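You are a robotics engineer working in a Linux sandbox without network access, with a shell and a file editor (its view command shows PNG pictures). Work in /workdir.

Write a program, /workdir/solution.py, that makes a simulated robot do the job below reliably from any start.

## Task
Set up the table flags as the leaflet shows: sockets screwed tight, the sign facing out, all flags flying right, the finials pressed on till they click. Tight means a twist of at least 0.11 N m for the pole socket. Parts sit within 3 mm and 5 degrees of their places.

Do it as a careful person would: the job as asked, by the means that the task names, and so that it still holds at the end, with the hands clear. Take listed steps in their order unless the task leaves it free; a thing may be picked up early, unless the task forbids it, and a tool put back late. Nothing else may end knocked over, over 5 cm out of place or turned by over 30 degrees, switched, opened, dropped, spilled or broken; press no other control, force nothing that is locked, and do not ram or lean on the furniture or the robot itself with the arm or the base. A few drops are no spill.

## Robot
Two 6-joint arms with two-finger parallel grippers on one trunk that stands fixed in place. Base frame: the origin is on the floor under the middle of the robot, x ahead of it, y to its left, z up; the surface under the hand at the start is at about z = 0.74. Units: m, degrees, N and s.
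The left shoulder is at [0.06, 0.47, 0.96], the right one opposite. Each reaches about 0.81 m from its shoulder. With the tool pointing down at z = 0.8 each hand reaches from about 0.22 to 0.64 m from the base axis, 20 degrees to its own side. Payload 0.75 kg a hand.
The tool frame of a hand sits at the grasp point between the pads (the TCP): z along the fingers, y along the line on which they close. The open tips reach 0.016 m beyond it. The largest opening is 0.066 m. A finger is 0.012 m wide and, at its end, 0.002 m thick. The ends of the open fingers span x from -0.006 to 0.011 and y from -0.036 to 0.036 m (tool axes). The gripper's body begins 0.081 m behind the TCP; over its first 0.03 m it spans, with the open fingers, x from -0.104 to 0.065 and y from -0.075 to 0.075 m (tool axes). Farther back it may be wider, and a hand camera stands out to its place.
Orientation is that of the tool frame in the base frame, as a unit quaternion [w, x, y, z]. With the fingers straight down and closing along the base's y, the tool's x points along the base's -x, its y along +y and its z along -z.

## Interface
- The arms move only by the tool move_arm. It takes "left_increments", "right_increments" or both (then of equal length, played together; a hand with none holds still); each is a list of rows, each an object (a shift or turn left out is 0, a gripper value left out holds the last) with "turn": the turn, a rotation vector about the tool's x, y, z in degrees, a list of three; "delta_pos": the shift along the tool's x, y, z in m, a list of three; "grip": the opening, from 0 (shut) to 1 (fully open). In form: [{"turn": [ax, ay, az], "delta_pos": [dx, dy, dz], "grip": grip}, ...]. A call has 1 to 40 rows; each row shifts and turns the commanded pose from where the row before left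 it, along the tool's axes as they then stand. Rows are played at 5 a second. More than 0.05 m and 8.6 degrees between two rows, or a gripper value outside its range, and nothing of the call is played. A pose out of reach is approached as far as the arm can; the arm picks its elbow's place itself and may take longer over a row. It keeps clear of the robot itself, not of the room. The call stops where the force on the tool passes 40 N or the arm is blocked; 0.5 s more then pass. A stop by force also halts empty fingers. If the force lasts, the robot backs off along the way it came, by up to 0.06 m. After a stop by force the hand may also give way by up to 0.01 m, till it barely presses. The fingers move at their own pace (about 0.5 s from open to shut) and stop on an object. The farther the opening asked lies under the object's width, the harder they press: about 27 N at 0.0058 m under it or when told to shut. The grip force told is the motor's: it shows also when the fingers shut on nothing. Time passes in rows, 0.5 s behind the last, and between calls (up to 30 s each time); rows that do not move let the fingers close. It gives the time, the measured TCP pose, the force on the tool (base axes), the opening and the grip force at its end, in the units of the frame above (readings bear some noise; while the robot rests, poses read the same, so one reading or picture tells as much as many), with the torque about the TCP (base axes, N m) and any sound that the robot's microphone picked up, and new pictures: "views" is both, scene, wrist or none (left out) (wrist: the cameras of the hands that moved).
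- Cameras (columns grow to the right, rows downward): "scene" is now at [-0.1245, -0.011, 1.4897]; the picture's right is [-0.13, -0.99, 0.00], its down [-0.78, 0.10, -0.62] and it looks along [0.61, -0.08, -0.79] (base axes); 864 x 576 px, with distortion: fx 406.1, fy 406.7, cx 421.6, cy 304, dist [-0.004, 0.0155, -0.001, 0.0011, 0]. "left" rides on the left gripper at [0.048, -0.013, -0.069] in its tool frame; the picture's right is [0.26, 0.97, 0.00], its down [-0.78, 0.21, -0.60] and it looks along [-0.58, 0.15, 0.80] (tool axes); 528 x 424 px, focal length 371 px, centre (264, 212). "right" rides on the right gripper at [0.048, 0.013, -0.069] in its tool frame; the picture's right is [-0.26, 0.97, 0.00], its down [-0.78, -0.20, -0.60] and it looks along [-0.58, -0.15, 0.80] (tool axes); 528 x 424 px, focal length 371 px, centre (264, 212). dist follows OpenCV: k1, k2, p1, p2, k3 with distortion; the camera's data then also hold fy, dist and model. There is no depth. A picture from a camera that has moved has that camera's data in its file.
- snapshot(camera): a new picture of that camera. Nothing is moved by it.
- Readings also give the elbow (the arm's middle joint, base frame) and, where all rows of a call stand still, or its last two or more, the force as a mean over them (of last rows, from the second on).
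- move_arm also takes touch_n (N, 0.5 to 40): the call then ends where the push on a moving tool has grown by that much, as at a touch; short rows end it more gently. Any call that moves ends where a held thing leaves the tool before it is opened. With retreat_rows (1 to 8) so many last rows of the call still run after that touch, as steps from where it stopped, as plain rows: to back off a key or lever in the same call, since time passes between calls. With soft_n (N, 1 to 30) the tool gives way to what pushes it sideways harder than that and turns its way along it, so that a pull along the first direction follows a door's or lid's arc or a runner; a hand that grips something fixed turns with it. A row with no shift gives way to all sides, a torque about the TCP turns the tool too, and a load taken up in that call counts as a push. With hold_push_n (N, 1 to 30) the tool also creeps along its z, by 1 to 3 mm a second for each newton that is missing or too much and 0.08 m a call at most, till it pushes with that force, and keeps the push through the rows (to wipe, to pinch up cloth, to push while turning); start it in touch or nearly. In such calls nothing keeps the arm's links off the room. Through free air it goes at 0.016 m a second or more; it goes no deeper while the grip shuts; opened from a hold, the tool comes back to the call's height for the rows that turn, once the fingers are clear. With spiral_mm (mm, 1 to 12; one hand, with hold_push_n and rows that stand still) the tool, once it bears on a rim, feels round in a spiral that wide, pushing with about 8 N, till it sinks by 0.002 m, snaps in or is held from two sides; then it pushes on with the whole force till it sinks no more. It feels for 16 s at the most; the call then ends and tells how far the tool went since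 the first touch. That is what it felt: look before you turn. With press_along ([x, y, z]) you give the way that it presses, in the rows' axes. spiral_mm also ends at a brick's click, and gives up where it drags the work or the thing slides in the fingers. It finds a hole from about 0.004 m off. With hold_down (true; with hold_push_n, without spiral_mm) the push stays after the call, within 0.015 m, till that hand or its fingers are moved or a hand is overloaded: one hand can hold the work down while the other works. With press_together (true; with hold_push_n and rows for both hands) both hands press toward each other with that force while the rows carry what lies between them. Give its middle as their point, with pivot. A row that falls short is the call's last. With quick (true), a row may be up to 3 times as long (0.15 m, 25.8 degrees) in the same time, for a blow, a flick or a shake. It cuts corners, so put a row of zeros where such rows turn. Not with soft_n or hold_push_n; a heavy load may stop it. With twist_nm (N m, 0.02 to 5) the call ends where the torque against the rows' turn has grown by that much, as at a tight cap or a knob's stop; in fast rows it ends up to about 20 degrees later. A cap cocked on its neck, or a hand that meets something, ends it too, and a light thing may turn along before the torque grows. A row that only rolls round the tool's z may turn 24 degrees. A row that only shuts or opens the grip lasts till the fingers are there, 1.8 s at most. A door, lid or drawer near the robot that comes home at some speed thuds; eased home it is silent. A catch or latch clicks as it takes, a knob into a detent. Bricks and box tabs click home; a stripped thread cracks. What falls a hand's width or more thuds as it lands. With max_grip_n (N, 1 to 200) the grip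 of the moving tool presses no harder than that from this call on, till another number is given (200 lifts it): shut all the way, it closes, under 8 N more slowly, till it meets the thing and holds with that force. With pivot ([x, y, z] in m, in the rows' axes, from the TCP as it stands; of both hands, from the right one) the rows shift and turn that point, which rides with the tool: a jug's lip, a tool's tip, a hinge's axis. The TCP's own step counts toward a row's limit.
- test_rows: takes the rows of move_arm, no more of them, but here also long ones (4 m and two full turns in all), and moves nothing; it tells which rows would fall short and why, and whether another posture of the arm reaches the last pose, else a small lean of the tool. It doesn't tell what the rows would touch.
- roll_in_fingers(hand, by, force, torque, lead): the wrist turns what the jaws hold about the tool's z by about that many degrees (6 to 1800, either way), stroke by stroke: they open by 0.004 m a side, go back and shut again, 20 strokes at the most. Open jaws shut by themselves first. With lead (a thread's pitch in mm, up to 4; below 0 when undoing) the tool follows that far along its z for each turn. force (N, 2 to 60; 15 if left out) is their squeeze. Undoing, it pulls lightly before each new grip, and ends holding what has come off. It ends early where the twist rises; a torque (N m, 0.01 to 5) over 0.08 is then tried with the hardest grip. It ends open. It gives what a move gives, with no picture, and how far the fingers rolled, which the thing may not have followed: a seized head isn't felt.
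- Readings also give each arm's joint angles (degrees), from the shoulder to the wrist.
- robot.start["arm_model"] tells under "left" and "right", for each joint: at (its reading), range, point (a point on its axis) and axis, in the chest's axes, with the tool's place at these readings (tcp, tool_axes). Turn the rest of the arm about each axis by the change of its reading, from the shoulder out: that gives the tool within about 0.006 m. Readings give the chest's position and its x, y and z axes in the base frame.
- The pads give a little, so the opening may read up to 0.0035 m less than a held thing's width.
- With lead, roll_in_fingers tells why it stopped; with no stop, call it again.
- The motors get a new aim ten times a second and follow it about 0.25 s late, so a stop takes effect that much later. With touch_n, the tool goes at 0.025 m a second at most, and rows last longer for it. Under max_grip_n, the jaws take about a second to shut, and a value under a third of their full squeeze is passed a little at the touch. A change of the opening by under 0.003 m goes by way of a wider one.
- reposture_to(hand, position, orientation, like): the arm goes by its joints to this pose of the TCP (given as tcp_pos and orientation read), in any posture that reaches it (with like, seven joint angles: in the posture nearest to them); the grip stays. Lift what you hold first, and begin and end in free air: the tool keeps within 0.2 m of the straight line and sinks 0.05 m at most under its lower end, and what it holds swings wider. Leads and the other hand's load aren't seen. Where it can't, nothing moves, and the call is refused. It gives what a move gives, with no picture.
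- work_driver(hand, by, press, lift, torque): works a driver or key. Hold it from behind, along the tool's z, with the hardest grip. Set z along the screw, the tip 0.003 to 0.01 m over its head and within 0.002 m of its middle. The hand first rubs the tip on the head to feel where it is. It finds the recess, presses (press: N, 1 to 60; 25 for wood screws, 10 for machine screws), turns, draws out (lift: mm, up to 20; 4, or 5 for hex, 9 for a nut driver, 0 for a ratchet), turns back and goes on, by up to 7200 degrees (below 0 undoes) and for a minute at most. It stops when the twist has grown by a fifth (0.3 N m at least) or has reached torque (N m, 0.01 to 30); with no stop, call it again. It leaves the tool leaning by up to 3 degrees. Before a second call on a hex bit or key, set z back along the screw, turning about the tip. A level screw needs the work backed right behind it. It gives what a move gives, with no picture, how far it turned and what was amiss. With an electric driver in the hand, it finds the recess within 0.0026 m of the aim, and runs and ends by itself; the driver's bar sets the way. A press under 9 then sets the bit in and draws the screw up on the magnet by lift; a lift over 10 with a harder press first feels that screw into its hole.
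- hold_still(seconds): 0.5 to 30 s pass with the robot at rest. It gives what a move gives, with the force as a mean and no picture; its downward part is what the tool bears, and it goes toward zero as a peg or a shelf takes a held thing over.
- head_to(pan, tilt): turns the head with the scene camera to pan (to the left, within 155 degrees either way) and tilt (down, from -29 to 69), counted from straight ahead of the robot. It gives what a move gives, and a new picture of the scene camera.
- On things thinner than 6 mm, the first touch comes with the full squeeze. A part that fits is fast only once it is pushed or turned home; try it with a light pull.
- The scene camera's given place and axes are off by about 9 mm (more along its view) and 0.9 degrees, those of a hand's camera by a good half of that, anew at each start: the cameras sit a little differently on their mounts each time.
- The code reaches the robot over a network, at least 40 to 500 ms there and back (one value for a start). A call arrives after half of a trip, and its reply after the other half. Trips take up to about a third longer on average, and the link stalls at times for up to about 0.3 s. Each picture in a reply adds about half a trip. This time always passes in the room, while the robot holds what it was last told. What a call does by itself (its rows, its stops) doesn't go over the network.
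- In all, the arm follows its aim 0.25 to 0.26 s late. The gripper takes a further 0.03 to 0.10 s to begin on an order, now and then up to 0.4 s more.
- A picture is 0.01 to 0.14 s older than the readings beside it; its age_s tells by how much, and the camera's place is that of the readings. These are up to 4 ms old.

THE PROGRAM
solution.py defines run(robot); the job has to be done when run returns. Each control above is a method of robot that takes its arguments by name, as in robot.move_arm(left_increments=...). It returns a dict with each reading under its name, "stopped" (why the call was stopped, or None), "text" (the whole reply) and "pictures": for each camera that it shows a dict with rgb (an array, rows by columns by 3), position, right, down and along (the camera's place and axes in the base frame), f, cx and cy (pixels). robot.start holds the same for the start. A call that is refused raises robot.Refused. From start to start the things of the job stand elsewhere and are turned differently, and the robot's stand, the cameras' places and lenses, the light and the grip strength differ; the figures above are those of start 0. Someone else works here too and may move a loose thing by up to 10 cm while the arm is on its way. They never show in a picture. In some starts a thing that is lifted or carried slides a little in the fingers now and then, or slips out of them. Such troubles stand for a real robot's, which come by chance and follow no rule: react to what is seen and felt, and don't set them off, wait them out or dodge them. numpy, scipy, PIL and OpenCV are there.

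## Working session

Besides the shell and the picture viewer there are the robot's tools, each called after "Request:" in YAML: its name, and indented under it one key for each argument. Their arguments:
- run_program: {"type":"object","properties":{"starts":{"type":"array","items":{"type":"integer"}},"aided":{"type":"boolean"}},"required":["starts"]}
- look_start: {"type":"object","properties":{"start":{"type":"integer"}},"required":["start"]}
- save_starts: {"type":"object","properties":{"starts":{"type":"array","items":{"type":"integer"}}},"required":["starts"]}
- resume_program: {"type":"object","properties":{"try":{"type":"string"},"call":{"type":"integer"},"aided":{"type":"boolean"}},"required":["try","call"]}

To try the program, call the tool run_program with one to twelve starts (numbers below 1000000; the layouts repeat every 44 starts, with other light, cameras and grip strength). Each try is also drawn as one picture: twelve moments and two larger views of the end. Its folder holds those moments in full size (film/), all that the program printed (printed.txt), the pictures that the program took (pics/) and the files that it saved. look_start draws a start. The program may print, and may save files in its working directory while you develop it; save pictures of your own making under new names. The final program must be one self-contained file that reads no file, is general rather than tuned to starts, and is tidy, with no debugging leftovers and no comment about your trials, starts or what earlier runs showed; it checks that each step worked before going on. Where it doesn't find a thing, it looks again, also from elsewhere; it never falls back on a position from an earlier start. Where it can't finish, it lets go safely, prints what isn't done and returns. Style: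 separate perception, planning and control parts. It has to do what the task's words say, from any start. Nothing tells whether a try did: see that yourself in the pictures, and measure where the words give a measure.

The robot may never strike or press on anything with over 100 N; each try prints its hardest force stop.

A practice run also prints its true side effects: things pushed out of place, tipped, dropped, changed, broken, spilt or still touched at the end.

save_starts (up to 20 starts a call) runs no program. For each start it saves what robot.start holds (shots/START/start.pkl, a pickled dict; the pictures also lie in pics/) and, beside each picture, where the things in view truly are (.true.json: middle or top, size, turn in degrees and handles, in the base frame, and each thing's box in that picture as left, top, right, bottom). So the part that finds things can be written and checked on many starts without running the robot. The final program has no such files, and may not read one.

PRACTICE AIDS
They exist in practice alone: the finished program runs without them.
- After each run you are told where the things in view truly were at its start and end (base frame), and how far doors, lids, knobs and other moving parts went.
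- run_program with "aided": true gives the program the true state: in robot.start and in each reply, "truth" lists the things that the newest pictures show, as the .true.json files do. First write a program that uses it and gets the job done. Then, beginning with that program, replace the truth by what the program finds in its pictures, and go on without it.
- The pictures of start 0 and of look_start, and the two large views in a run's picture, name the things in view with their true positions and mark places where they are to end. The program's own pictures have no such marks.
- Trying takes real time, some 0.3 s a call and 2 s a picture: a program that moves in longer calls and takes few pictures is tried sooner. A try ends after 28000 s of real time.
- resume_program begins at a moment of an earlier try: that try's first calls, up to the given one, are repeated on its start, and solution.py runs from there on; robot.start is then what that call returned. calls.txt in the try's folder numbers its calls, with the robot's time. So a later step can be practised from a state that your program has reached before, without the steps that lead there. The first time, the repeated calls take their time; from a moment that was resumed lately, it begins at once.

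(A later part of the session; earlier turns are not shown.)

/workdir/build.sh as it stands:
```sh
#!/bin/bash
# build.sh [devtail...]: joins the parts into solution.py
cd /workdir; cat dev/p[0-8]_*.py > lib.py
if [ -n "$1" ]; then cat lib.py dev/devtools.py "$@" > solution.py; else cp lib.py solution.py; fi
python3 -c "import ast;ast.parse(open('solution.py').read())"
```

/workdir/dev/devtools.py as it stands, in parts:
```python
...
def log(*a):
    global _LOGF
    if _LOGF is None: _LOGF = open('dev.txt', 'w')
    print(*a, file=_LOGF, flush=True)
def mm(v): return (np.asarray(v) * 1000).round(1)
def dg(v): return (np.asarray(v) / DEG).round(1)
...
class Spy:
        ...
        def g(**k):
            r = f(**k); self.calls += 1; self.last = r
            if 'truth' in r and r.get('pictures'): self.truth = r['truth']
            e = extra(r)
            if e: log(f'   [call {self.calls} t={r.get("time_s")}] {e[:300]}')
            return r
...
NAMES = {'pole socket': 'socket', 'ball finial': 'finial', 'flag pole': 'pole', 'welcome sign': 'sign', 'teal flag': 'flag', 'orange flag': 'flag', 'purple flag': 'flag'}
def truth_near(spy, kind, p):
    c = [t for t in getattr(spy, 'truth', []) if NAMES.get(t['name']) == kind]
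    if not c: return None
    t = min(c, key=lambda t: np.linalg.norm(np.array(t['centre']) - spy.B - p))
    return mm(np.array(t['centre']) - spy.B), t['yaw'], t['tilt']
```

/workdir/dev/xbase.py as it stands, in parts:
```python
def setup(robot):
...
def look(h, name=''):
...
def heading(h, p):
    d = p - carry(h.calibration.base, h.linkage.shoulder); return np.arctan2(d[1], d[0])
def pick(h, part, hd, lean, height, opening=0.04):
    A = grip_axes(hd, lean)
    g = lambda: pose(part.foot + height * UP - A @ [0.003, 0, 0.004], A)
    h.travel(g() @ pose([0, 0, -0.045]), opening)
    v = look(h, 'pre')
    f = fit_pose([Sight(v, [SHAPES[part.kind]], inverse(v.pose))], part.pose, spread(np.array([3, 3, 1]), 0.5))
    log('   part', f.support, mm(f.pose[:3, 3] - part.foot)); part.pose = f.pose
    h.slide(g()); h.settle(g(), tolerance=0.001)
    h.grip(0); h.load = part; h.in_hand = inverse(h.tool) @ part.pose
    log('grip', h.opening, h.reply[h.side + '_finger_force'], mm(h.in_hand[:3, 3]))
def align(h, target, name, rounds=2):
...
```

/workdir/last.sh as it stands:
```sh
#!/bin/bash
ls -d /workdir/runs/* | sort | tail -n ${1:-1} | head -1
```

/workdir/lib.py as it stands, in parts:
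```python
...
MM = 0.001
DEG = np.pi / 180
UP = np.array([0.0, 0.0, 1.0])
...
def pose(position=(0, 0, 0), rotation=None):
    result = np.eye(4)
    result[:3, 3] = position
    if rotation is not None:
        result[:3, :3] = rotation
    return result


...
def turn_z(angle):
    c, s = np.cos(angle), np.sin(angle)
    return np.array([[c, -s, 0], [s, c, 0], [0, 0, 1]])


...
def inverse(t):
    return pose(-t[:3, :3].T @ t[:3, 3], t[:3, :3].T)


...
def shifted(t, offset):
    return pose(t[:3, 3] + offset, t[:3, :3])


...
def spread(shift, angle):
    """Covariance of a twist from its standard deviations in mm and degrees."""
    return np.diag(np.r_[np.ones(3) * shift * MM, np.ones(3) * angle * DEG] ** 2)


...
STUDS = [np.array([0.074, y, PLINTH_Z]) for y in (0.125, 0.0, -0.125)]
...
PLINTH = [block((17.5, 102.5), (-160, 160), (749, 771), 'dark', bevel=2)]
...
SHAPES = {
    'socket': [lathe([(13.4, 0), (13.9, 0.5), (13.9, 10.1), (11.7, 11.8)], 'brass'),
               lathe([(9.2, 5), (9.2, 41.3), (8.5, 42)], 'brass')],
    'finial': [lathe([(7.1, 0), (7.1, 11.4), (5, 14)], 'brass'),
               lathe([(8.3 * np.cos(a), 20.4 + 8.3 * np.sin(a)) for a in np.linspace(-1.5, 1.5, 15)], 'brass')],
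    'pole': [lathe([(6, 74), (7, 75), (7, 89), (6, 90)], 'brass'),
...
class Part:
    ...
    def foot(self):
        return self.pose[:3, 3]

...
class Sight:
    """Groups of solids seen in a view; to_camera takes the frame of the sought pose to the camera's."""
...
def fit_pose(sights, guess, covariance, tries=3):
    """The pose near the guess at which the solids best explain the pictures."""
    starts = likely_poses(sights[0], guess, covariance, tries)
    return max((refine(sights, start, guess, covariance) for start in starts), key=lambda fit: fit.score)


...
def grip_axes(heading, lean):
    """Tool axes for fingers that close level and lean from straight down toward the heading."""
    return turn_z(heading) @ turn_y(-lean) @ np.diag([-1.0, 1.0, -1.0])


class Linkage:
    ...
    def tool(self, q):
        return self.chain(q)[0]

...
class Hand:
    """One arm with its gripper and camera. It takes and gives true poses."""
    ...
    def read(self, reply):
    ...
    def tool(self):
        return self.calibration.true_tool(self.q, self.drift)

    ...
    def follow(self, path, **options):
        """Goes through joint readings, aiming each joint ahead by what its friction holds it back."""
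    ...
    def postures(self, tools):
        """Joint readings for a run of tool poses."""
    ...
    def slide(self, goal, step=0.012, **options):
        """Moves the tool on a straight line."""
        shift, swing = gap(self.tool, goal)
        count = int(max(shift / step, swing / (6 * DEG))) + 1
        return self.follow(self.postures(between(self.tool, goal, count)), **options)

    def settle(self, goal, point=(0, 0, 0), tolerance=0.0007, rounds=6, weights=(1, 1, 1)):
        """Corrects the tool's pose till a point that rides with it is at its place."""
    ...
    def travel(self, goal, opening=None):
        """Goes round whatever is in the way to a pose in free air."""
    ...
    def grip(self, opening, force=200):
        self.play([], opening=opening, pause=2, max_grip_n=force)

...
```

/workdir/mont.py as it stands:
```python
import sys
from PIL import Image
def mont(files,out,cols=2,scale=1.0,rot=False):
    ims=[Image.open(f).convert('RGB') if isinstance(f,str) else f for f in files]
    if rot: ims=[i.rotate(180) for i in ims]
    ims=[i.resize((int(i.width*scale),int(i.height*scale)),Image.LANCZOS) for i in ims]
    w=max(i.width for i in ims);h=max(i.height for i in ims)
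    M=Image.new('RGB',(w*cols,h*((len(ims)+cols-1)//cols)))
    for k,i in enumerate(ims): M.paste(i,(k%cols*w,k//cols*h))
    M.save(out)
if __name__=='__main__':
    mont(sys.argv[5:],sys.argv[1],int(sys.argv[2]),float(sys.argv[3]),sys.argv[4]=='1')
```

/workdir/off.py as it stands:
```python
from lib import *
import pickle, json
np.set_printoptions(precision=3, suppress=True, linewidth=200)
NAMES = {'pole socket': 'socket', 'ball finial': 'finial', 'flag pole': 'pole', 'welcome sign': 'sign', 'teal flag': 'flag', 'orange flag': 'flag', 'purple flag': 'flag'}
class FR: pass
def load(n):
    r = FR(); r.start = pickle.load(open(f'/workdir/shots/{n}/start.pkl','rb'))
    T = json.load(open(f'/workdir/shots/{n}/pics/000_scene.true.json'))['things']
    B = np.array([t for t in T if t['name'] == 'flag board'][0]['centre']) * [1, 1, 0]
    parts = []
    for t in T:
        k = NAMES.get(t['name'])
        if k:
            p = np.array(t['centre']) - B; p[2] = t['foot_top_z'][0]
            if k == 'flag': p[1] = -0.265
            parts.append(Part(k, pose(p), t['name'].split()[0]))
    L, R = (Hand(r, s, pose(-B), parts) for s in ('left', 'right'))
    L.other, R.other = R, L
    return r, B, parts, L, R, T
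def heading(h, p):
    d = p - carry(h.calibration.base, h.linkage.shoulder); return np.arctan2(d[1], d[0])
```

```bash
cd /workdir && cat runs/011_start7/dev.txt | cut -c1-330; python3 mont.py v/a.png 4 0.4 0 $(ls runs/011_start7/dbg/*.jpg | sed -n '3p;4p;7p;8p;11p;12p;15p;20p')
```

```text
left mount 0.9003032326877147 609 [ 5.  -2.7  3.9] [ 0.1 -0.   0.3] [0.  0.  0.1]
right mount 0.7084386283601944 702 [ 5.7  1.1 -2.3] [ 0.1 -0.5 -0.1] [0.  0.  0.1]
l look 1 cal sup 0.78 n 525 innov [-1.4 -0.6 -2.4] [ 1.4 -0.9 -2.7] sd [0.4 0.5 0.5] tcp [ 54.  123.8 918.9]
l look 2 cal sup 0.78 n 607 innov [-0.8 -1.4  0.6] [-0.2 -0.1  0. ] sd [0.1 0.1 0.3] tcp [ 52.6 123.9 849.8]
l look 3 pre sup 0.82 n 252 innov [-0.5  0.6  2.1] [-0.  -0.2 -0.3] sd [0.5 0.6 0.3] tcp [  4.3 207.2 825.7]
   part 0.9099784810034085 [-0.3  0.2  0.7]
grip 0.0184 25.6 [ 2.1 -0.7 34.3]
l look 4 lifted sup 0.90 n 129 innov [-0.1  0.1  0.3] [ 0.1  0.  -0. ] sd [0.5 0.6 0.3] tcp [  2.4 207.3 823.5]
   held sup 0.80 n 123 in hand [ 2.1 -0.1 34.7] [-0.0061 -0.001  -1.    ] sd [0.1 0.1 0.4] [0.3 0.5 0.9]
   centre [  0.7 208.6 809.9] tilt 0.9 truth (array([  1., 208., 810.]), -34.0, 0)
l look 5 hover sup 0.88 n 191 innov [-0.1 -0.3  1.1] [ 0.1 -0.2  0.3] sd [0.1 0.2 0.2] tcp [ 76.5 123.4 834.1]
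   held sup 0.78 n 126 in hand [ 2.3 -0.  34.2] [ 0.0064 -0.005  -1.    ] sd [0.1 0.1 0.4] [0.3 0.4 1. ]
   centre [ 74.6 124.7 820.8] tilt 0.8 truth (array([ 75., 124., 819.]), -36.0, 1)
settle True 1 [ 0.5  0.4 -0.2]
l look 6 hover sup 0.91 n 186 innov [-0.1 -0.5 -0.2] [-0.   0.1 -0. ] sd [0.1 0.2 0.2] tcp [ 76.2 123.3 825.2]
   held sup 0.78 n 127 in hand [ 2.3 -0.  34.2] [ 0.0061 -0.0037 -1.    ] sd [0.1 0.1 0.4] [0.3 0.4 1. ]
   centre [ 74.2 124.9 812. ] tilt 0.3 truth (array([ 75., 124., 810.]), -36.0, 0)
settle True 0 [ 0.3 -0.   0. ]
l look 7 hover sup 0.91 n 183 innov [-0.1 -0.2 -0.1] [-0.   0.1 -0. ] sd [0.1 0.2 0.2] tcp [ 76.2 123.1 825.3]
   held sup 0.78 n 127 in hand [ 2.3 -0.  34.2] [ 0.0057 -0.0039 -1.    ] sd [0.1 0.1 0.4] [0.3 0.4 1. ]
   centre [ 74.2 124.7 812.1] tilt 0.3 truth (array([ 75., 124., 810.]), -36.0, 0)
settle False 8 [-0.1  1.2 -0.9]
l look 8 near sup 0.96 n 157 innov [ 0.2 -0.  -0.4] [-0.1  0.1 -0.1] sd [0.1 0.1 0.2] tcp [ 75.9 124.5 817.6]
   held sup 0.76 n 127 in hand [ 2.3 -0.  34.3] [ 0.0048 -0.0042 -1.    ] sd [0.1 0.1 0.4] [0.4 0.5 0.9]
   centre [ 73.9 126.1 804.3] tilt 0.5 truth (array([ 74., 125., 803.]), -36.0, 0)
settle True 2 [-0.6  0.2 -0.3]
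l look 9 near sup 0.94 n 166 innov [-0.  -0.  -0.1] [-0.1  0.1 -0.1] sd [0.1 0.1 0.2] tcp [ 75.4 123.7 818.1]
   held sup 0.76 n 127 in hand [ 2.3 -0.  34.1] [ 0.0083 -0.0042 -1.    ] sd [0.1 0.1 0.4] [0.4 0.5 1. ]
   centre [ 73.3 125.3 805. ] tilt 0.1 truth (array([ 74., 124., 803.]), -36.0, 0)
down 4 [-0.4  0.4  9.5] [ 0.7 -0.1  1.1]
l look 10 down sup 0.96 n 151 innov [-0.1 -0.1  0.7] [-0.  0. -0.] sd [0.1 0.1 0.2] tcp [ 75.6 123.7 813.9]
   held sup 0.76 n 127 in hand [ 2.4 -0.  33.9] [ 0.0124 -0.0037 -0.9999] sd [0.1 0.1 0.4] [0.4 0.5 0.9]
   centre [ 73.4 125.4 800.9] tilt 0.4 truth (array([ 74., 124., 799.]), -36.0, 0)
down 8 [-0.5  0.8  5.3] [ 0.2 -0.9  4.2]
l look 11 down sup 0.99 n 143 innov [ 0.  -0.3  0.1] [ 0.   0.  -0.1] sd [0.1 0.1 0.2] tcp [ 75.6 124.2 810.2]
   held sup 0.75 n 127 in hand [ 2.4  0.  33.5] [ 0.0283 -0.0088 -0.9996] sd [0.1 0.1 0.3] [0.3 0.4 1. ]
   centre [ 73.  126.  797.8] tilt 1.1 truth (array([ 74., 125., 795.]), -36.0, 0)
down 12 [-0.4  0.6  5.6] [ 1.6 -1.8  9.7]
l look 12 down sup 0.99 n 143 innov [ 0.1 -0.2  0. ] [-0.1 -0.  -0. ] sd [0.1 0.1 0.2] tcp [ 75.7 124.  810. ]
   held sup 0.77 n 128 in hand [ 2.5  0.  33.4] [ 0.0266 -0.0089 -0.9996] sd [0.1 0.1 0.3] [0.3 0.4 1. ]
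   centre [ 73.1 125.9 797.7] tilt 1.2 truth (array([ 74., 125., 795.]), -36.0, 0)
   [call 52 t=69.8] fingers rolled: 19.0 | strokes: 2 | stopped: the twist at the wrist rose to the torque asked for
rolled [ 75.3 123.4 811.7] [ 40.8  46.8  65.2  -1.   70.  -47.7] 0.0301 [0.07, 0.05, -0.13] [ 3.8 -3.3  0.1]
l look 13 rolled sup 0.83 n 296 innov [ 1.1 -0.3 -0. ] [ 0.2  0.3 -0.3] sd [0.1 0.1 0.2] tcp [ 75.  124.4 811.7]
(array([ 74., 125., 795.]), -43.0, 0)
   [call 54 t=83.0] fingers rolled: 11.0 | strokes: 2 | stopped: the twist at the wrist rose to the torque asked for
rolled [ 74.7 123.4 811.9] [ 40.9  46.7  65.3  -0.8  69.9 -84.5] 0.0294 [0.08, 0.04, -0.16] [ 4.2 -3.5 -0.3]
l look 14 rolled sup 0.78 n 402 innov [-0.6 -0.8 -0.4] [ 0.5 -0.  -0.1] sd [0.1 0.1 0.1] tcp [ 73.8 123.4 812.2]
(array([ 74., 125., 795.]), -49.0, 0)
   [call 56 t=106.8] fingers rolled: 22.0 | strokes: 3 | stopped: the arm has no room for the strokes
rolled [ 75.7 124.5 812.1] [  40.9   46.5   65.7   -1.4   69.5 -175.3] 0.0184 [-0.02, 0.17, 0.04] [ 9.3 -7.1  3.1]
l look 15 rolled sup 0.65 n 235 innov [ 2.2 -0.1 -3.4] [-0.1  0.3  0.1] sd [0.1 0.3 0.3] tcp [ 77.4 123.4 815.2]
(array([ 74., 125., 795.]), -70.0, 0)
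   [call 58 t=130.0] fingers rolled: 3.0 | strokes: 3 | stopped: the arm has no room for the strokes
rolled [ 77.8 123.1 817.8] [  41.2   46.5   65.2   -2.1   70.1 -175. ] 0.0183 [-0.14, 0.1, 0.16] [1.8 0.  1. ]
l look 16 rolled sup 0.70 n 243 innov [ 0.4  0.1 -0.5] [0.1 0.1 0. ] sd [0.1 0.3 0.2] tcp [ 78.  123.  818.1]
(array([ 74., 125., 795.]), -72.0, 0)
   [call 60 t=158.1] fingers rolled: 2.0 | strokes: 3 | stopped: the arm has no room for the strokes
rolled [ 77.6 122.9 818.9] [  41.5   46.4   65.2   -3.1   70.3 -175.3] 0.0188 [-0.05, 0.18, -0.02] [ 6.1 -3.6  0.6]
l look 17 rolled sup 0.65 n 236 innov [-0.2  0.1 -0. ] [0.1 0.1 0. ] sd [0.1 0.2 0.2] tcp [ 77.6 123.  818.9]
(array([ 74., 125., 795.]), -75.0, 0)
   [call 62 t=181.1] fingers rolled: 3.0 | strokes: 3 | stopped: the arm has no room for the strokes
rolled [ 76.5 123.  818.9] [  42.    46.2   65.6   -4.1   70.1 -175.4] 0.0187 [-0.11, 0.26, 0.06] [ 4.3 -2.8  0.6]
l look 18 rolled sup 0.63 n 228 innov [-0.4  0.   0.2] [0. 0. 0.] sd [0.1 0.2 0.2] tcp [ 76.4 123.2 818.9]
(array([ 74., 125., 795.]), -77.0, 0)
   [call 64 t=222.8] fingers rolled: 1.0 | strokes: 3 | stopped: the arm has no room for the strokes
rolled [ 75.2 123.7 815.8] [  42.4   46.1   66.4   -5.2   69.2 -175.2] 0.0186 [0.03, 0.15, 0.1] [ 6.6 -6.1  1.2]
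l look 19 rolled sup 0.63 n 217 innov [-0.5  0.1  0.4] [-0. -0. -0.] sd [0.1 0.2 0.2] tcp [ 75.2 123.8 815.6]
(array([ 74., 125., 795.]), -80.0, 0)
   [call 66 t=245.8] fingers rolled: 0.0 | strokes: 2 | stopped: the twist at the wrist rose to the torque asked for
rolled [ 77.1 123.  814.6] [  42.7   46.    67.    -6.4   67.9 -175. ] 0.03 [0.02, 0.13, 0.0] [ 5.8 -4.6 -0.5]
l look 20 rolled sup 0.66 n 239 innov [-0.5  0.2  0.6] [-0.  -0.1  0. ] sd [0.1 0.2 0.2] tcp [ 76.9 123.1 814.3]
(array([ 74., 125., 795.]), -81.0, 0)
l look 21 open sup 0.57 n 400 innov [-2.2  0.5 -0.4] [ 0.  -0.2  0.2] sd [0.1 0.3 0.2] tcp [ 67.9 119.8 851.8]
(array([ 74., 125., 795.]), -81.0, 0) 70
```

View /workdir/v/a.png

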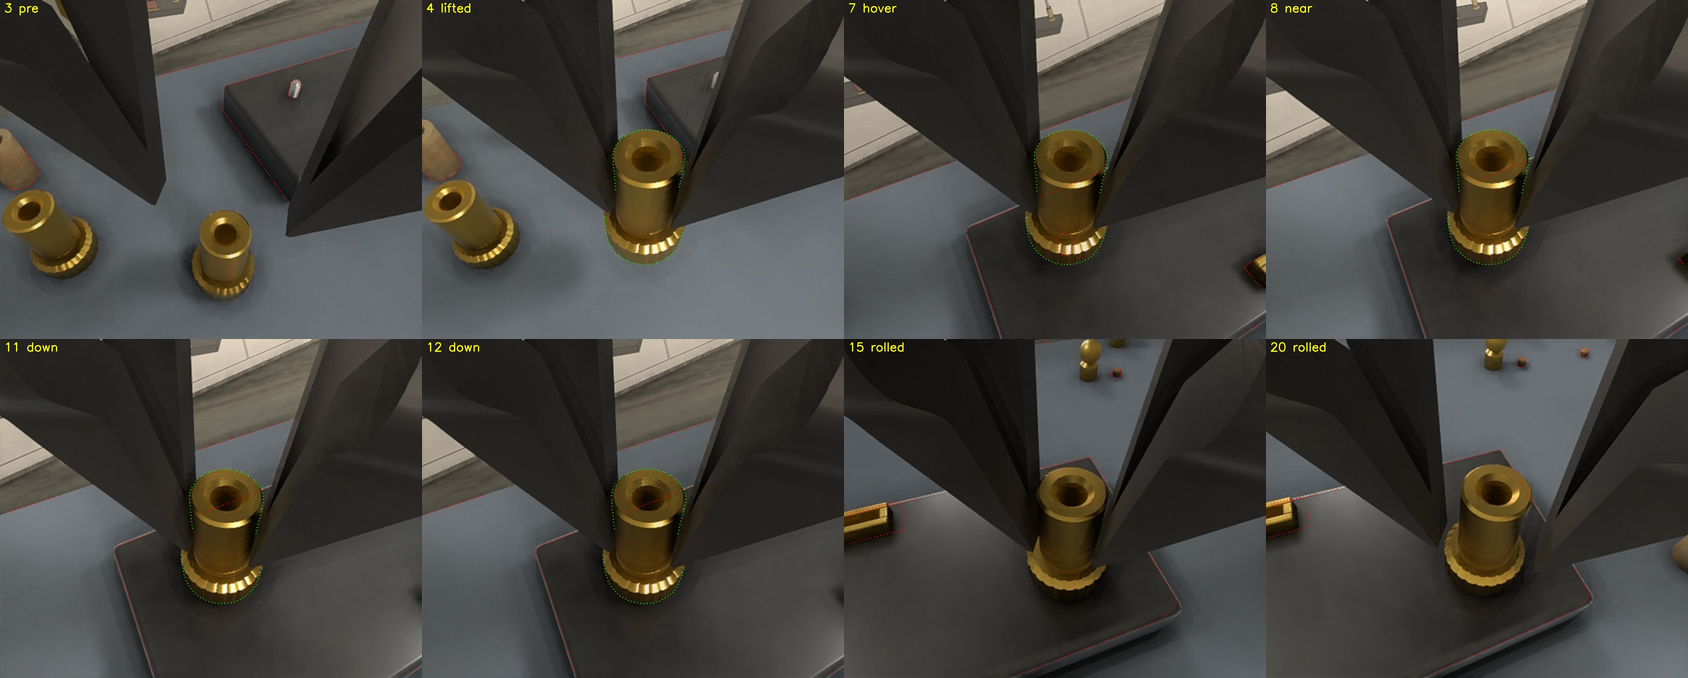

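```bash
cd /workdir && cat >> dev/devtools.py <<'EOF'
def checkpoint(name, robot, *things):
    hands = [t for t in things if isinstance(t, Hand)]
    keep = [(h.robot, h.reply) for h in hands]
    for h in hands: h.robot = h.reply = None
    import copyreg, io
    class P(pickle.Pickler):
        def persistent_id(self, o): return o.__name__ if isinstance(o, type) and o.__name__ in globals() and o.__module__ == Hand.__module__ else None
    with open(f'ck_{name}.pkl', 'wb') as f: P(f).dump((robot.calls, robot.B, things))
    for h, k in zip(hands, keep): h.robot, h.reply = k
    log('CHECKPOINT', name, 'call', robot.calls)
def restore(path, robot):
    class U(pickle.Unpickler):
        def persistent_load(self, n): return globals()[n]
    calls, B, things = U(open('/workdir/runs/' + path, 'rb')).load()
    robot = Spy(robot); robot.calls = calls; robot.B = B
    for h in things:
        if isinstance(h, Hand): h.robot = robot; h.read(robot.start)
    return (robot,) + tuple(things)
EOF
cat > dev/x2.py <<'EOF'
def about(centre, angle): return pose(centre) @ pose(rotation=turn_z(angle)) @ pose(-np.asarray(centre))
def swing(h, centre, angle, **o):
    t = h.tool; n = int(abs(angle) / (7.5 * DEG)) + 1
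    return h.follow(h.postures([about(centre, angle * k / n) @ t for k in range(1, n + 1)]), **o)
def run(robot):
    robot, parts, L, R = setup(robot)
    S = STUDS[0]
    for lean, d, dh in ((0, .15, 0), (10, .08, -.5)):
        L.travel(pose(S + [-.02, 0, d], grip_axes(heading(L, S) + dh, lean * DEG))); look(L, 'cal')
    part = [p for p in parts if p.kind == 'socket'][0]
    lean = 0 * DEG
    pick(L, part, heading(L, part.foot), lean, 0.030)
    L.slide(shifted(L.tool, 0.04 * UP)); look(L, 'lifted')
    A = grip_axes(heading(L, S), lean)
    L.travel(pose(S + 0.03 * UP - A @ L.in_hand[:3, 3], A)); look(L, 'hover')
    goal = align(L, S + 0.014 * UP, 'near'); look(L, 'near')
    L.slide(shifted(goal, -11 * MM * UP)); look(L, 'down')
    L.load = None
    checkpoint('on', robot, parts, L, R)
    base = L.tool
    for k in range(14):
        L.grip(0.027)
        swing(L, S, (90 if k else 45) * DEG)
        L.settle(about(S, 45 * DEG) @ base, tolerance=0.001, rounds=3)
        L.grip(0, 12); t0 = L.reply['left_ft_torque'][2]
        for j in range(3):
            swing(L, S, -30 * DEG, views='wrist' if j == 2 else 'none')
            log('   tq', t0, L.reply['left_ft_torque'], L.force, dg(L.q[5]), L.reply['left_finger_force'], L.opening)
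        log('stroke', k, mm(L.tool[:3, 3]), truth_near(robot, 'socket', S))
    checkpoint('turned', robot, parts, L, R)
    L.grip(0.04)
    L.slide(L.tool @ pose([0, 0, -.04])); look(L, 'open'); log(truth_near(robot, 'socket', S), robot.calls)
EOF
./build.sh dev/xbase.py dev/x2.py
```

```text
(no output)
```

Request:
run_program:
  starts: [7]
  aided: true

```text
start 7: the program ran to its end; ended at 240 s after 165 calls; force stops 0; side effects: none; picture: runs/012_start7/film.png
truly, at the start (base frame, m): flag pole middle [0.488, 0.23, 0.839], turned -90.0 degrees; teal flag middle [0.338, -0.317, 0.784], turned -90.0 degrees; flag pole middle [0.488, 0.292, 0.839], turned -90.0 degrees; orange flag middle [0.488, -0.317, 0.784], turned -90.0 degrees; flag pole middle [0.488, 0.354, 0.839], turned -90.0 degrees; purple flag middle [0.413, -0.317, 0.784], turned -90.0 degrees; welcome sign middle [0.303, -0.08, 0.766], turned -90.0 degrees; pole socket middle [0.389, 0.208, 0.77], turned -34.0 degrees; ball finial middle [0.299, 0.206, 0.763], turned -172.0 degrees; pole socket middle [0.429, 0.273, 0.77], turned -104.0 degrees; ball finial middle [0.253, 0.255, 0.763], turned -18.0 degrees; pole socket middle [0.354, 0.387, 0.77], turned -91.0 degrees; ball finial middle [0.264, 0.334, 0.763], turned 109.0 degrees; flag board middle [0.388, 0.0, 0.759], turned -90.0 degrees; flag plinth middle [0.448, 0.0, 0.765], turned -90.0 degrees
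truly, at the end (base frame, m): flag pole middle [0.488, 0.23, 0.839], turned -90.0 degrees; teal flag middle [0.338, -0.317, 0.784], turned -90.0 degrees; flag pole middle [0.488, 0.292, 0.839], turned -90.0 degrees; orange flag middle [0.488, -0.317, 0.784], turned -90.0 degrees; flag pole middle [0.488, 0.354, 0.839], turned -90.0 degrees; purple flag middle [0.413, -0.317, 0.784], turned -90.0 degrees; welcome sign middle [0.303, -0.08, 0.766], turned -90.0 degrees; pole socket middle [0.37, 0.298, 0.77], turned -43.0 degrees; ball finial middle [0.299, 0.206, 0.763], turned -172.0 degrees; pole socket middle [0.429, 0.273, 0.77], turned -104.0 degrees; ball finial middle [0.253, 0.255, 0.763], turned -18.0 degrees; pole socket middle [0.354, 0.387, 0.77], turned -91.0 degrees; ball finial middle [0.264, 0.334, 0.763], turned 109.0 degrees; flag plinth middle [0.448, 0.0, 0.765], turned -90.0 degrees; flag board middle [0.388, 0.0, 0.759], turned -90.0 degrees; flag leaflet middle [0.715, 0.039, 0.873], turned -77.0 degrees
```

```bash
cd /workdir; sed -n '/CHECKPOINT on/,$p' $(./last.sh)/dev.txt | cut -c1-200
```

```text
CHECKPOINT on call 42
   tq 0.09 [-0.13, -0.04, 0.09] [-6.7  7.7  1.1] 13.4 2.5 0.0
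   tq 0.09 [0.1, 0.02, 0.11] [ 1.5 -0.1  0.7] -16.4 2.7 0.0
   tq 0.09 [0.13, 0.0, 0.05] [ 8.8 -8.5 -2.3] -46.1 1.9 0.0
stroke 0 [ 74.3 119.6 812.7] (array([ 41., 273., 770.]), -104.0, 0)
   tq 0.05 [0.04, 0.03, 0.09] [-5.1  4.3  0.6] 13.4 5.0 0.0
   tq 0.05 [0.02, -0.06, 0.04] [ 4.8 -3.9 -1.9] -16.2 4.8 0.0
   tq 0.05 [-0.04, -0.02, 0.12] [ 5.4 -5.  -3.4] -46.6 4.6 0.0
stroke 1 [ 73.2 123.8 809.6] (array([ 41., 273., 770.]), -104.0, 0)
   tq 0.11 [-0.08, -0.02, 0.14] [-9.6  7.6  1.7] 12.7 5.1 0.0
   tq 0.11 [0.0, 0.12, 0.1] [-6.8  7.1  1.1] -17.2 5.2 0.0
   tq 0.11 [-0.04, -0.06, 0.14] [-5.7  5.   1. ] -47.3 4.8 0.0
stroke 2 [ 81.4 124.2 814.2] (array([ 41., 273., 770.]), -104.0, 0)
   tq 0.03 [-0.06, -0.04, 0.1] [-6.4  6.9 -0.2] 12.9 12.4 0.0001
   tq 0.03 [-0.08, -0.02, 0.11] [ 2.3 -1.9 -0.9] -16.8 12.8 0.0001
   tq 0.03 [0.03, 0.1, 0.13] [10.8 -8.7 -3.3] -46.6 12.6 0.0001
stroke 3 [ 78.4 123.5 809.1] (array([ 41., 273., 770.]), -104.0, 0)
   tq -0.05 [-0.01, -0.09, 0.12] [-8.8  8.8  1.5] 13.1 14.7 0.0
   tq -0.05 [0.05, 0.04, 0.06] [-6.2  4.2  1.6] -16.7 14.8 0.0
   tq -0.05 [-0.08, -0.06, 0.13] [ 7.6 -5.9 -2.7] -46.5 14.5 0.0
stroke 4 [ 72.7 120.1 814. ] (array([ 41., 273., 770.]), -104.0, 0)
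   tq 0.05 [0.1, 0.03, 0.08] [-0.8  1.2  1. ] 12.9 0.1 0.0001
   tq 0.05 [0.02, -0.04, 0.12] [10.3 -7.2 -2.7] -16.7 0.1 0.0001
   tq 0.05 [0.02, 0.1, 0.15] [11.2 -8.5 -3. ] -46.5 0.0 0.0001
stroke 5 [ 72.2 122.4 810.1] (array([ 41., 273., 770.]), -104.0, 0)
   tq 0.08 [-0.08, -0.02, 0.12] [-7.4  6.7  1.3] 13.4 4.2 0.0
   tq 0.08 [-0.15, -0.03, 0.1] [ 0.  -0.1  0.6] -16.2 3.9 0.0
   tq 0.08 [-0.02, -0.11, 0.05] [ 5.8 -5.1 -2. ] -46.2 4.7 0.0
stroke 6 [ 79.2 119.4 814.2] (array([ 41., 273., 770.]), -104.0, 0)
   tq 0.07 [0.01, 0.1, 0.12] [-2.9  1.9  1.3] 13.2 3.7 0.0001
   tq 0.07 [0.01, 0.06, 0.13] [ 4.4 -3.8 -2.1] -16.8 4.2 0.0001
   tq 0.07 [-0.01, 0.13, 0.13] [ 9.4 -7.4 -3.2] -46.5 4.0 0.0001
stroke 7 [ 75.1 118.9 810. ] (array([ 41., 273., 770.]), -104.0, 0)
   tq 0.05 [0.04, 0.12, 0.11] [-3.7  4.2  2. ] 12.8 3.9 0.0002
   tq 0.05 [-0.06, -0.1, 0.11] [-4.2  4.2  0.8] -17.1 3.6 0.0002
   tq 0.05 [0.0, -0.09, 0.06] [ 5.4 -4.5 -3.2] -47.1 4.1 0.0002
stroke 8 [ 76.  117.  814.3] (array([ 41., 273., 770.]), -104.0, 0)
   tq -0.08 [0.03, 0.04, 0.07] [-5.1  4.9  0.8] 12.3 4.1 0.0
   tq -0.08 [-0.11, -0.01, 0.12] [0.2 1.  0.5] -17.3 3.6 0.0
   tq -0.08 [0.07, 0.05, 0.07] [ 8.9 -6.9 -2.4] -47.4 4.2 0.0
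stroke 9 [ 73.1 122.  808.7] (array([ 41., 273., 770.]), -104.0, 0)
   tq -0.05 [-0.03, 0.09, 0.1] [-5.5  5.6  1.8] 13.2 4.1 0.0
   tq -0.05 [-0.02, -0.12, 0.07] [-9.1  8.8  0.4] -17.0 4.5 0.0
   tq -0.05 [-0.02, -0.11, 0.04] [ 8.7 -8.  -3.4] -47.3 4.0 0.0
stroke 10 [ 77.7 117.6 806.5] (array([ 41., 273., 770.]), -104.0, 0)
   tq 0.08 [-0.04, -0.07, 0.09] [-9.2  8.1  1.1] 13.4 4.0 0.0
   tq 0.08 [0.09, 0.05, 0.07] [ 5.  -4.8  1. ] -16.6 5.1 0.0
   tq 0.08 [-0.03, -0.1, 0.08] [ 6.5 -5.8 -3.4] -46.5 4.5 0.0
stroke 11 [ 72.7 116.8 809.2] (array([ 41., 273., 770.]), -104.0, 0)
   tq -0.06 [-0.1, -0.03, 0.08] [-9.2  6.6  0.6] 13.1 4.7 0.0002
   tq -0.06 [-0.04, -0.02, 0.08] [-4.   3.6  2.2] -17.1 5.0 0.0002
   tq -0.06 [-0.02, 0.06, 0.15] [ 3.3 -2.6  0.9] -47.2 4.7 0.0002
stroke 12 [ 76.3 118.8 809.9] (array([ 41., 273., 770.]), -104.0, 0)
   tq 0.07 [-0.01, -0.12, 0.06] [-1.8  1.6 -1.5] 12.7 4.7 0.0
   tq 0.07 [-0.07, -0.02, 0.1] [-0.5  1.8 -0.3] -16.7 4.1 0.0
   tq 0.07 [-0.03, -0.07, 0.11] [ 6.7 -5.6 -2.9] -46.9 5.1 0.0
stroke 13 [ 74.5 123.6 808.9] (array([ 41., 273., 770.]), -104.0, 0)
CHECKPOINT turned call 162
l look 9 open sup 0.76 n 396 innov [ 0.1  0.3 -0.5] [ 0.3  0.3 -0.2] sd [0.2 0.2 0.4] tcp [ 73.5 124.  846.2]
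(array([ 41., 273., 770.]), -104.0, 0) 165
```

```bash
cd /workdir && python3 - <<'EOF'
s=open('dev/xbase.py').read()
s=s.replace("""    h.travel(g() @ pose([0, 0, -0.045]), opening)
    v = look(h, 'pre')
    f = fit_pose([Sight(v, [SHAPES[part.kind]], inverse(v.pose))], part.pose, spread(np.array([3, 3, 1]), 0.5))
""","""    while True:
        h.travel(g() @ pose([0, 0, -0.045]), opening)
        v = look(h, 'pre')
        f = fit_pose([Sight(v, [SHAPES[part.kind]], inverse(v.pose))], part.pose, spread(np.array([3, 3, 1]), 0.5))
        if f.support > 0.4: break
        h.travel(h.home); h.robot.snapshot(camera='scene')
        c = [np.array(t['centre']) - h.robot.B for t in h.robot.truth if NAMES.get(t['name']) == part.kind]
        c = max(c, key=lambda c: min(np.linalg.norm((c - p.foot)[:2]) for p in h.parts)); log('MOVED to', c)
        part.pose = pose([c[0], c[1], part.foot[2]])
""")
s+='''def about(centre, angle): return pose(centre) @ pose(rotation=turn_z(angle)) @ pose(-np.asarray(centre))
def swing(h, base, centre, a, b, **o):
    n = int(abs(b - a) / (7.5 * DEG)) + 1
    return h.follow(h.postures([about(centre, x) @ base for x in np.linspace(a, b, n + 1)[1:]]), **o)
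'''
open('dev/xbase.py','w').write(s)
s=open('dev/x2.py').read()
s=s[s.index('def run'):s.index('    base = L.tool')]+'''    base = L.tool
    for k in range(10):
        L.grip(0.027)
        swing(L, base, S, -45 * DEG if k else 0, 45 * DEG)
        log('   back', mm((about(S, 45 * DEG) @ base - L.tool)[:3, 3]))
        L.grip(0, 12); t0 = L.reply['left_ft_torque'][2]
        swing(L, base, S, 45 * DEG, -45 * DEG, views='wrist')
        log('stroke', k, mm((about(S, -45 * DEG) @ base - L.tool)[:3, 3]), t0, L.reply['left_ft_torque'], L.force, dg(L.q[5]), L.reply['left_finger_force'], L.opening, truth_near(robot, 'socket', S))
    checkpoint('turned', robot, parts, L, R)
    L.grip(0.04)
    L.slide(L.tool @ pose([0, 0, -.04])); look(L, 'open'); log(truth_near(robot, 'socket', S), robot.calls)
'''
open('dev/x2.py','w').write(s)
EOF
./build.sh dev/xbase.py dev/x2.py
```

```text
(no output)
```

Request:
run_program:
  starts: [7]
  aided: true

```text
start 7: the program ran to its end; ended at 144 s after 86 calls; force stops 0; side effects: none; picture: runs/013_start7/film.png
truly, at the start (base frame, m): flag pole middle [0.488, 0.23, 0.839], turned -90.0 degrees; teal flag middle [0.338, -0.317, 0.784], turned -90.0 degrees; flag pole middle [0.488, 0.292, 0.839], turned -90.0 degrees; orange flag middle [0.488, -0.317, 0.784], turned -90.0 degrees; flag pole middle [0.488, 0.354, 0.839], turned -90.0 degrees; purple flag middle [0.413, -0.317, 0.784], turned -90.0 degrees; welcome sign middle [0.303, -0.08, 0.766], turned -90.0 degrees; pole socket middle [0.389, 0.208, 0.77], turned -34.0 degrees; ball finial middle [0.299, 0.206, 0.763], turned -172.0 degrees; pole socket middle [0.429, 0.273, 0.77], turned -104.0 degrees; ball finial middle [0.253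, 0.255, 0.763], turned -18.0 degrees; pole socket middle [0.354, 0.387, 0.77], turned -91.0 degrees; ball finial middle [0.264, 0.334, 0.763], turned 109.0 degrees; flag board middle [0.388, 0.0, 0.759], turned -90.0 degrees; flag plinth middle [0.448, 0.0, 0.765], turned -90.0 degrees
truly, at the end (base frame, m): flag pole middle [0.488, 0.23, 0.839], turned -90.0 degrees; teal flag middle [0.338, -0.317, 0.784], turned -90.0 degrees; flag pole middle [0.488, 0.292, 0.839], turned -90.0 degrees; orange flag middle [0.488, -0.317, 0.784], turned -90.0 degrees; flag pole middle [0.488, 0.354, 0.839], turned -90.0 degrees; purple flag middle [0.413, -0.317, 0.784], turned -90.0 degrees; welcome sign middle [0.303, -0.08, 0.766], turned -90.0 degrees; pole socket middle [0.462, 0.125, 0.793], turned 172.0 degrees; ball finial middle [0.299, 0.206, 0.763], turned -172.0 degrees; pole socket middle [0.429, 0.273, 0.77], turned -104.0 degrees; ball finial middle [0.253, 0.255, 0.763], turned -18.0 degrees; pole socket middle [0.354, 0.387, 0.77], turned -91.0 degrees; ball finial middle [0.264, 0.334, 0.763], turned 109.0 degrees; flag plinth middle [0.448, 0.0, 0.765], turned -90.0 degrees; flag board middle [0.388, 0.0, 0.759], turned -90.0 degrees; flag leaflet middle [0.715, 0.039, 0.873], turned -77.0 degrees
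```

```bash
cd /workdir; grep MOVED $(./last.sh)/dev.txt; sed -n '/CHECKPOINT on/,$p' $(./last.sh)/dev.txt | cut -c1-200
```

```text
CHECKPOINT on call 43
   back [-0.4  1.5  0.8]
stroke 0 [-0.7  0.3  0.7] 0.04 [0.12, 0.08, 0.1] [ 2.2 -1.3  2.3] -46.8 12.3 0.0185 (array([ 74., 125., 795.]), -122.0, 0)
   back [-1.4  1.7 -2.1]
stroke 1 [-0.8  1.8 -1.9] -0.09 [-0.05, -0.05, 0.11] [-0.2  2.   2. ] -47.0 12.1 0.0183 (array([ 74., 125., 795.]), 148.0, 0)
   back [1.2 0.3 2.7]
stroke 2 [-0.4 -1.8  1.2] -0.04 [-0.14, -0.17, 0.14] [-9.3  9.1  0.5] -47.1 13.0 0.0187 (array([ 74., 125., 794.]), 58.0, 0)
   back [ 0.6  1.5 -0.2]
stroke 3 [-0.8 -0.7 -0.3] -0.06 [0.09, 0.11, 0.17] [-1.2  0.8  2.7] -46.8 11.6 0.0187 (array([ 74., 125., 794.]), -31.0, 0)
   back [-0.   1.7 -0.4]
stroke 4 [-0.7 -0.4 -0.1] -0.08 [0.0, -0.24, 0.08] [-7.5  6.2  0.1] -47.0 12.2 0.0186 (array([ 74., 125., 794.]), -120.0, 0)
   back [ 0.2  0.8 -1.1]
stroke 5 [-0.5 -0.1 -1. ] 0.04 [-0.02, -0.21, 0.08] [-9.5  8.7  0.1] -47.4 12.3 0.0188 (array([ 74., 125., 794.]), 151.0, 0)
   back [-1.2  3.6 -2.5]
stroke 6 [-1.   2.5 -2.2] 0.06 [-0.08, -0.13, 0.19] [-3.1  2.9  2.4] -46.8 12.6 0.0186 (array([ 74., 125., 793.]), 61.0, 0)
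   back [ 0.3  3.1 -2.4]
stroke 7 [-0.8  1.4 -1.5] -0.04 [0.05, 0.06, 0.21] [ 2.7 -1.4  3.4] -47.1 12.6 0.0189 (array([ 74., 125., 793.]), -25.0, 0)
   back [ 0.3  2.9 -0.5]
stroke 8 [-0.6 -0.7 -1. ] 0.02 [0.06, -0.07, 0.15] [-2.6  2.9  2.3] -47.2 11.4 0.0181 (array([ 74., 125., 793.]), -100.0, 0)
   back [1.8 1.2 0.3]
stroke 9 [-0.3 -2.4  0.1] -0.08 [-0.11, -0.12, 0.17] [-7.2  7.6  0.8] -46.9 12.2 0.0184 (array([ 74., 125., 793.]), 172.0, 0)
CHECKPOINT turned call 83
l look 9 open sup 0.75 n 417 innov [ 1.1 -0.8  0.1] [0.  0.1 0. ] sd [0.6 0.2 0.5] tcp [ 75.7 119.5 853.3]
(array([ 74., 125., 793.]), 172.0, 0) 86
```

```bash
cd /workdir && cat > dev/x3.py <<'EOF'
def run(robot):
    robot, parts, L, R = restore('013_start7/ck_turned.pkl', robot)
    S = STUDS[0]
    base = about(S, 45 * DEG) @ L.tool
    for k, force in enumerate((8, 8, 8, 8, 12, 16, 20, 200, 200)):
        L.grip(0.027)
        swing(L, base, S, -45 * DEG, 45 * DEG)
        L.grip(0, force); t0 = L.reply['left_ft_torque'][2]
        for a in (45, 15, -15):
            swing(L, base, S, a * DEG, (a - 30) * DEG, views='wrist' if a < 0 else 'none')
            log('      ', L.reply['left_ft_torque'][2], dg(L.q[5]), dg(L.lead[5]))
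        log('stroke', k, force, mm((about(S, -45 * DEG) @ base - L.tool)[:3, 3]), t0, L.force, L.reply['left_finger_force'], L.opening, truth_near(robot, 'socket', S))
    checkpoint('turned', robot, parts, L, R)
    L.grip(0.04)
    L.slide(L.tool @ pose([0, 0, -.04])); look(L, 'open'); log(truth_near(robot, 'socket', S), robot.calls)
EOF
./build.sh dev/xbase.py dev/x3.py
```

```text
(no output)
```

Request:
resume_program:
  try: "013_start7"
  call: 83
  aided: true

```text
start 7: the program ran to its end; ended at 242 s after 57 calls; force stops 0; side effects: none; picture: runs/014_start7/film.png
truly, at the start (base frame, m): flag pole middle [0.488, 0.23, 0.839], turned -90.0 degrees; teal flag middle [0.338, -0.317, 0.784], turned -90.0 degrees; flag pole middle [0.488, 0.292, 0.839], turned -90.0 degrees; orange flag middle [0.488, -0.317, 0.784], turned -90.0 degrees; flag pole middle [0.488, 0.354, 0.839], turned -90.0 degrees; purple flag middle [0.413, -0.317, 0.784], turned -90.0 degrees; welcome sign middle [0.303, -0.08, 0.766], turned -90.0 degrees; pole socket middle [0.389, 0.208, 0.77], turned -34.0 degrees; ball finial middle [0.299, 0.206, 0.763], turned -172.0 degrees; pole socket middle [0.429, 0.273, 0.77], turned -104.0 degrees; ball finial middle [0.253, 0.255, 0.763], turned -18.0 degrees; pole socket middle [0.354, 0.387, 0.77], turned -91.0 degrees; ball finial middle [0.264, 0.334, 0.763], turned 109.0 degrees; flag board middle [0.388, 0.0, 0.759], turned -90.0 degrees; flag plinth middle [0.448, 0.0, 0.765], turned -90.0 degrees
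truly, at the end (base frame, m): flag pole middle [0.488, 0.23, 0.839], turned -90.0 degrees; teal flag middle [0.338, -0.318, 0.784], turned -90.0 degrees; flag pole middle [0.488, 0.292, 0.839], turned -90.0 degrees; orange flag middle [0.488, -0.318, 0.784], turned -90.0 degrees; flag pole middle [0.488, 0.354, 0.839], turned -90.0 degrees; purple flag middle [0.413, -0.318, 0.784], turned -90.0 degrees; welcome sign middle [0.303, -0.08, 0.766], turned -90.0 degrees; pole socket middle [0.475, 0.119, 0.792], turned -37.0 degrees; ball finial middle [0.299, 0.206, 0.763], turned -172.0 degrees; pole socket middle [0.429, 0.273, 0.77], turned -104.0 degrees; ball finial middle [0.253, 0.255, 0.763], turned -18.0 degrees; pole socket middle [0.354, 0.387, 0.77], turned -91.0 degrees; ball finial middle [0.264, 0.334, 0.763], turned 109.0 degrees; flag plinth middle [0.456, -0.005, 0.765], turned -92.0 degrees; flag board middle [0.388, 0.0, 0.759], turned -90.0 degrees; flag leaflet middle [0.715, 0.039, 0.873], turned -77.0 degrees
```

```bash
cd /workdir; cat $(./last.sh)/dev.txt | cut -c1-200
```

```text
       0.15 12.9 -0.2
       0.12 -17.7 -0.2
       0.11 -46.7 -0.2
stroke 0 8 [-0.3  1.3 -2.3] 0.0 [-8.9  8.5  4.4] 7.2 0.0184 (array([ 74., 125., 792.]), 82.0, 0)
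       0.14 12.3 -0.2
       0.12 -17.3 -0.2
       0.15 -46.8 -0.2
stroke 1 8 [ 0.2 -1.5  0.4] 0.01 [-12.7  11.3   2. ] 7.0 0.0183 (array([ 74., 125., 792.]), -7.0, 0)
       0.05 12.5 -0.2
       0.12 -17.1 -0.2
       0.07 -47.2 -0.2
stroke 2 8 [-0.1  1.2 -0.6] 0.03 [-6.5  4.7  0.6] 6.4 0.0184 (array([ 74., 125., 792.]), -13.0, 0)
       0.07 12.9 -0.2
       0.1 -16.9 -0.2
       0.09 -47.2 -0.2
stroke 3 8 [-0.3  1.4  0.2] -0.11 [-8.8  7.8  2.6] 6.5 0.0184 (array([ 74., 125., 792.]), -13.0, 0)
       0.22 12.7 -0.2
       0.07 -17.6 -0.2
       0.15 -47.0 -0.2
stroke 4 12 [-1.5  3.8  0.5] -0.14 [-10.3   8.9   0.8] 13.3 0.0188 (array([ 76., 124., 792.]), -27.0, 0)
       0.25 12.8 -0.2
       0.25 -17.6 -0.2
       0.11 -46.9 -0.2
stroke 5 16 [-1.9 -6.9  1.2] -0.12 [-13.8  14.6   6.1] 15.5 0.0167 (array([ 77., 124., 792.]), -35.0, 0)
       0.24 13.3 -0.2
       0.29 -17.3 -0.2
       0.22 -47.3 -0.2
stroke 6 20 [-1.7 -6.6 -0.9] -0.03 [-6.4  8.   4.8] 15.4 0.0167 (array([ 77., 124., 792.]), -35.0, 0)
       0.26 12.7 -0.2
       0.22 -17.3 -0.2
       0.18 -47.4 -0.2
stroke 7 200 [ -8.4 -11.1   2.2] -0.03 [-17.6  20.6   3.7] 24.5 0.0099 (array([ 85., 121., 792.]), -37.0, 0)
       0.32 13.2 -0.2
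       0.19 -18.1 -0.2
   [call 137 t=238.6] stopped in row 4 (left hand): the held thing left the tool; the commanded pose is now the measured one
       -0.15 -27.4 0.0
stroke 8 200 [ -5.2 -11.   -1. ] 0.0 [ 5.8 -5.9  3.7] 19.4 0.0002 (array([ 87., 119., 792.]), -37.0, 0)
CHECKPOINT turned call 137
l look 1 open sup 0.54 n 367 innov [ 0.2 -0.3 -0.1] [ 0.1  0.  -0.1] sd [0.4 0.5 0.7] tcp [ 79.5 133.9 848.7]
(array([ 87., 119., 792.]), -37.0, 0) 140
```

```bash
cd /workdir
cat > dev/x3.py <<'EOF'
def run(robot):
    robot, parts, L, R = restore('013_start7/ck_turned.pkl', robot)
    S = STUDS[0]
    base = about(S, 45 * DEG) @ L.tool
    def ang(): 
        d = L.tool[:3, :3] @ base[:3, :3].T; return np.arctan2(d[1, 0], d[0, 0])
    at = -45 * DEG
    for k, (half, step, tw) in enumerate(((40, 7.5, .05), (35, 7.5, .05), (15, 2, .03), (15, 2, .05), (15, 2, .08), (15, 2, .11), (15, 2, .15), (15, 2, .2), (15, 2, .3))):
        L.grip(0.027)
        swing(L, base, S, at, half * DEG); L.settle(about(S, half * DEG) @ base, tolerance=0.001, rounds=3)
        L.grip(0, 200); t0 = L.reply['left_ft_torque'][2]
        n = int(2 * half / step)
        L.follow(L.postures([about(S, x) @ base for x in np.linspace(half, -half, n + 1)[1:] * DEG]), twist_nm=tw, views='wrist')
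        at = ang()
        log('stroke', k, tw, 'turned', dg(half * DEG - at), mm((about(S, at) @ base - L.tool)[:3, 3]), t0, L.reply['left_ft_torque'][2], L.force, L.opening, truth_near(robot, 'socket', S))
    L.grip(0.04)
    L.slide(L.tool @ pose([0, 0, -.04])); look(L, 'open'); log(truth_near(robot, 'socket', S), robot.calls)
EOF
./build.sh dev/xbase.py dev/x3.py
```

```text
(no output)
```

Request:
resume_program:
  try: "013_start7"
  call: 83
  aided: true

```text
start 7: the program ran to its end; ended at 241 s after 62 calls; force stops 0; side effects: none; picture: runs/015_start7/film.png
truly, at the start (base frame, m): flag pole middle [0.488, 0.23, 0.839], turned -90.0 degrees; teal flag middle [0.338, -0.317, 0.784], turned -90.0 degrees; flag pole middle [0.488, 0.292, 0.839], turned -90.0 degrees; orange flag middle [0.488, -0.317, 0.784], turned -90.0 degrees; flag pole middle [0.488, 0.354, 0.839], turned -90.0 degrees; purple flag middle [0.413, -0.317, 0.784], turned -90.0 degrees; welcome sign middle [0.303, -0.08, 0.766], turned -90.0 degrees; pole socket middle [0.389, 0.208, 0.77], turned -34.0 degrees; ball finial middle [0.299, 0.206, 0.763], turned -172.0 degrees; pole socket middle [0.429, 0.273, 0.77], turned -104.0 degrees; ball finial middle [0.253, 0.255, 0.763], turned -18.0 degrees; pole socket middle [0.354, 0.387, 0.77], turned -91.0 degrees; ball finial middle [0.264, 0.334, 0.763], turned 109.0 degrees; flag board middle [0.388, 0.0, 0.759], turned -90.0 degrees; flag plinth middle [0.448, 0.0, 0.765], turned -90.0 degrees
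truly, at the end (base frame, m): flag pole middle [0.488, 0.23, 0.839], turned -90.0 degrees; teal flag middle [0.338, -0.317, 0.784], turned -90.0 degrees; flag pole middle [0.488, 0.292, 0.839], turned -90.0 degrees; orange flag middle [0.488, -0.317, 0.784], turned -90.0 degrees; flag pole middle [0.488, 0.354, 0.839], turned -90.0 degrees; purple flag middle [0.413, -0.317, 0.784], turned -90.0 degrees; welcome sign middle [0.303, -0.08, 0.766], turned -90.0 degrees; pole socket middle [0.463, 0.126, 0.792], turned -35.0 degrees; ball finial middle [0.299, 0.206, 0.763], turned -172.0 degrees; pole socket middle [0.429, 0.273, 0.77], turned -104.0 degrees; ball finial middle [0.253, 0.255, 0.763], turned -18.0 degrees; pole socket middle [0.354, 0.387, 0.77], turned -91.0 degrees; ball finial middle [0.264, 0.334, 0.763], turned 109.0 degrees; flag plinth middle [0.448, 0.001, 0.765], turned -90.0 degrees; flag board middle [0.388, 0.0, 0.759], turned -90.0 degrees; flag leaflet middle [0.715, 0.039, 0.873], turned -77.0 degrees
```

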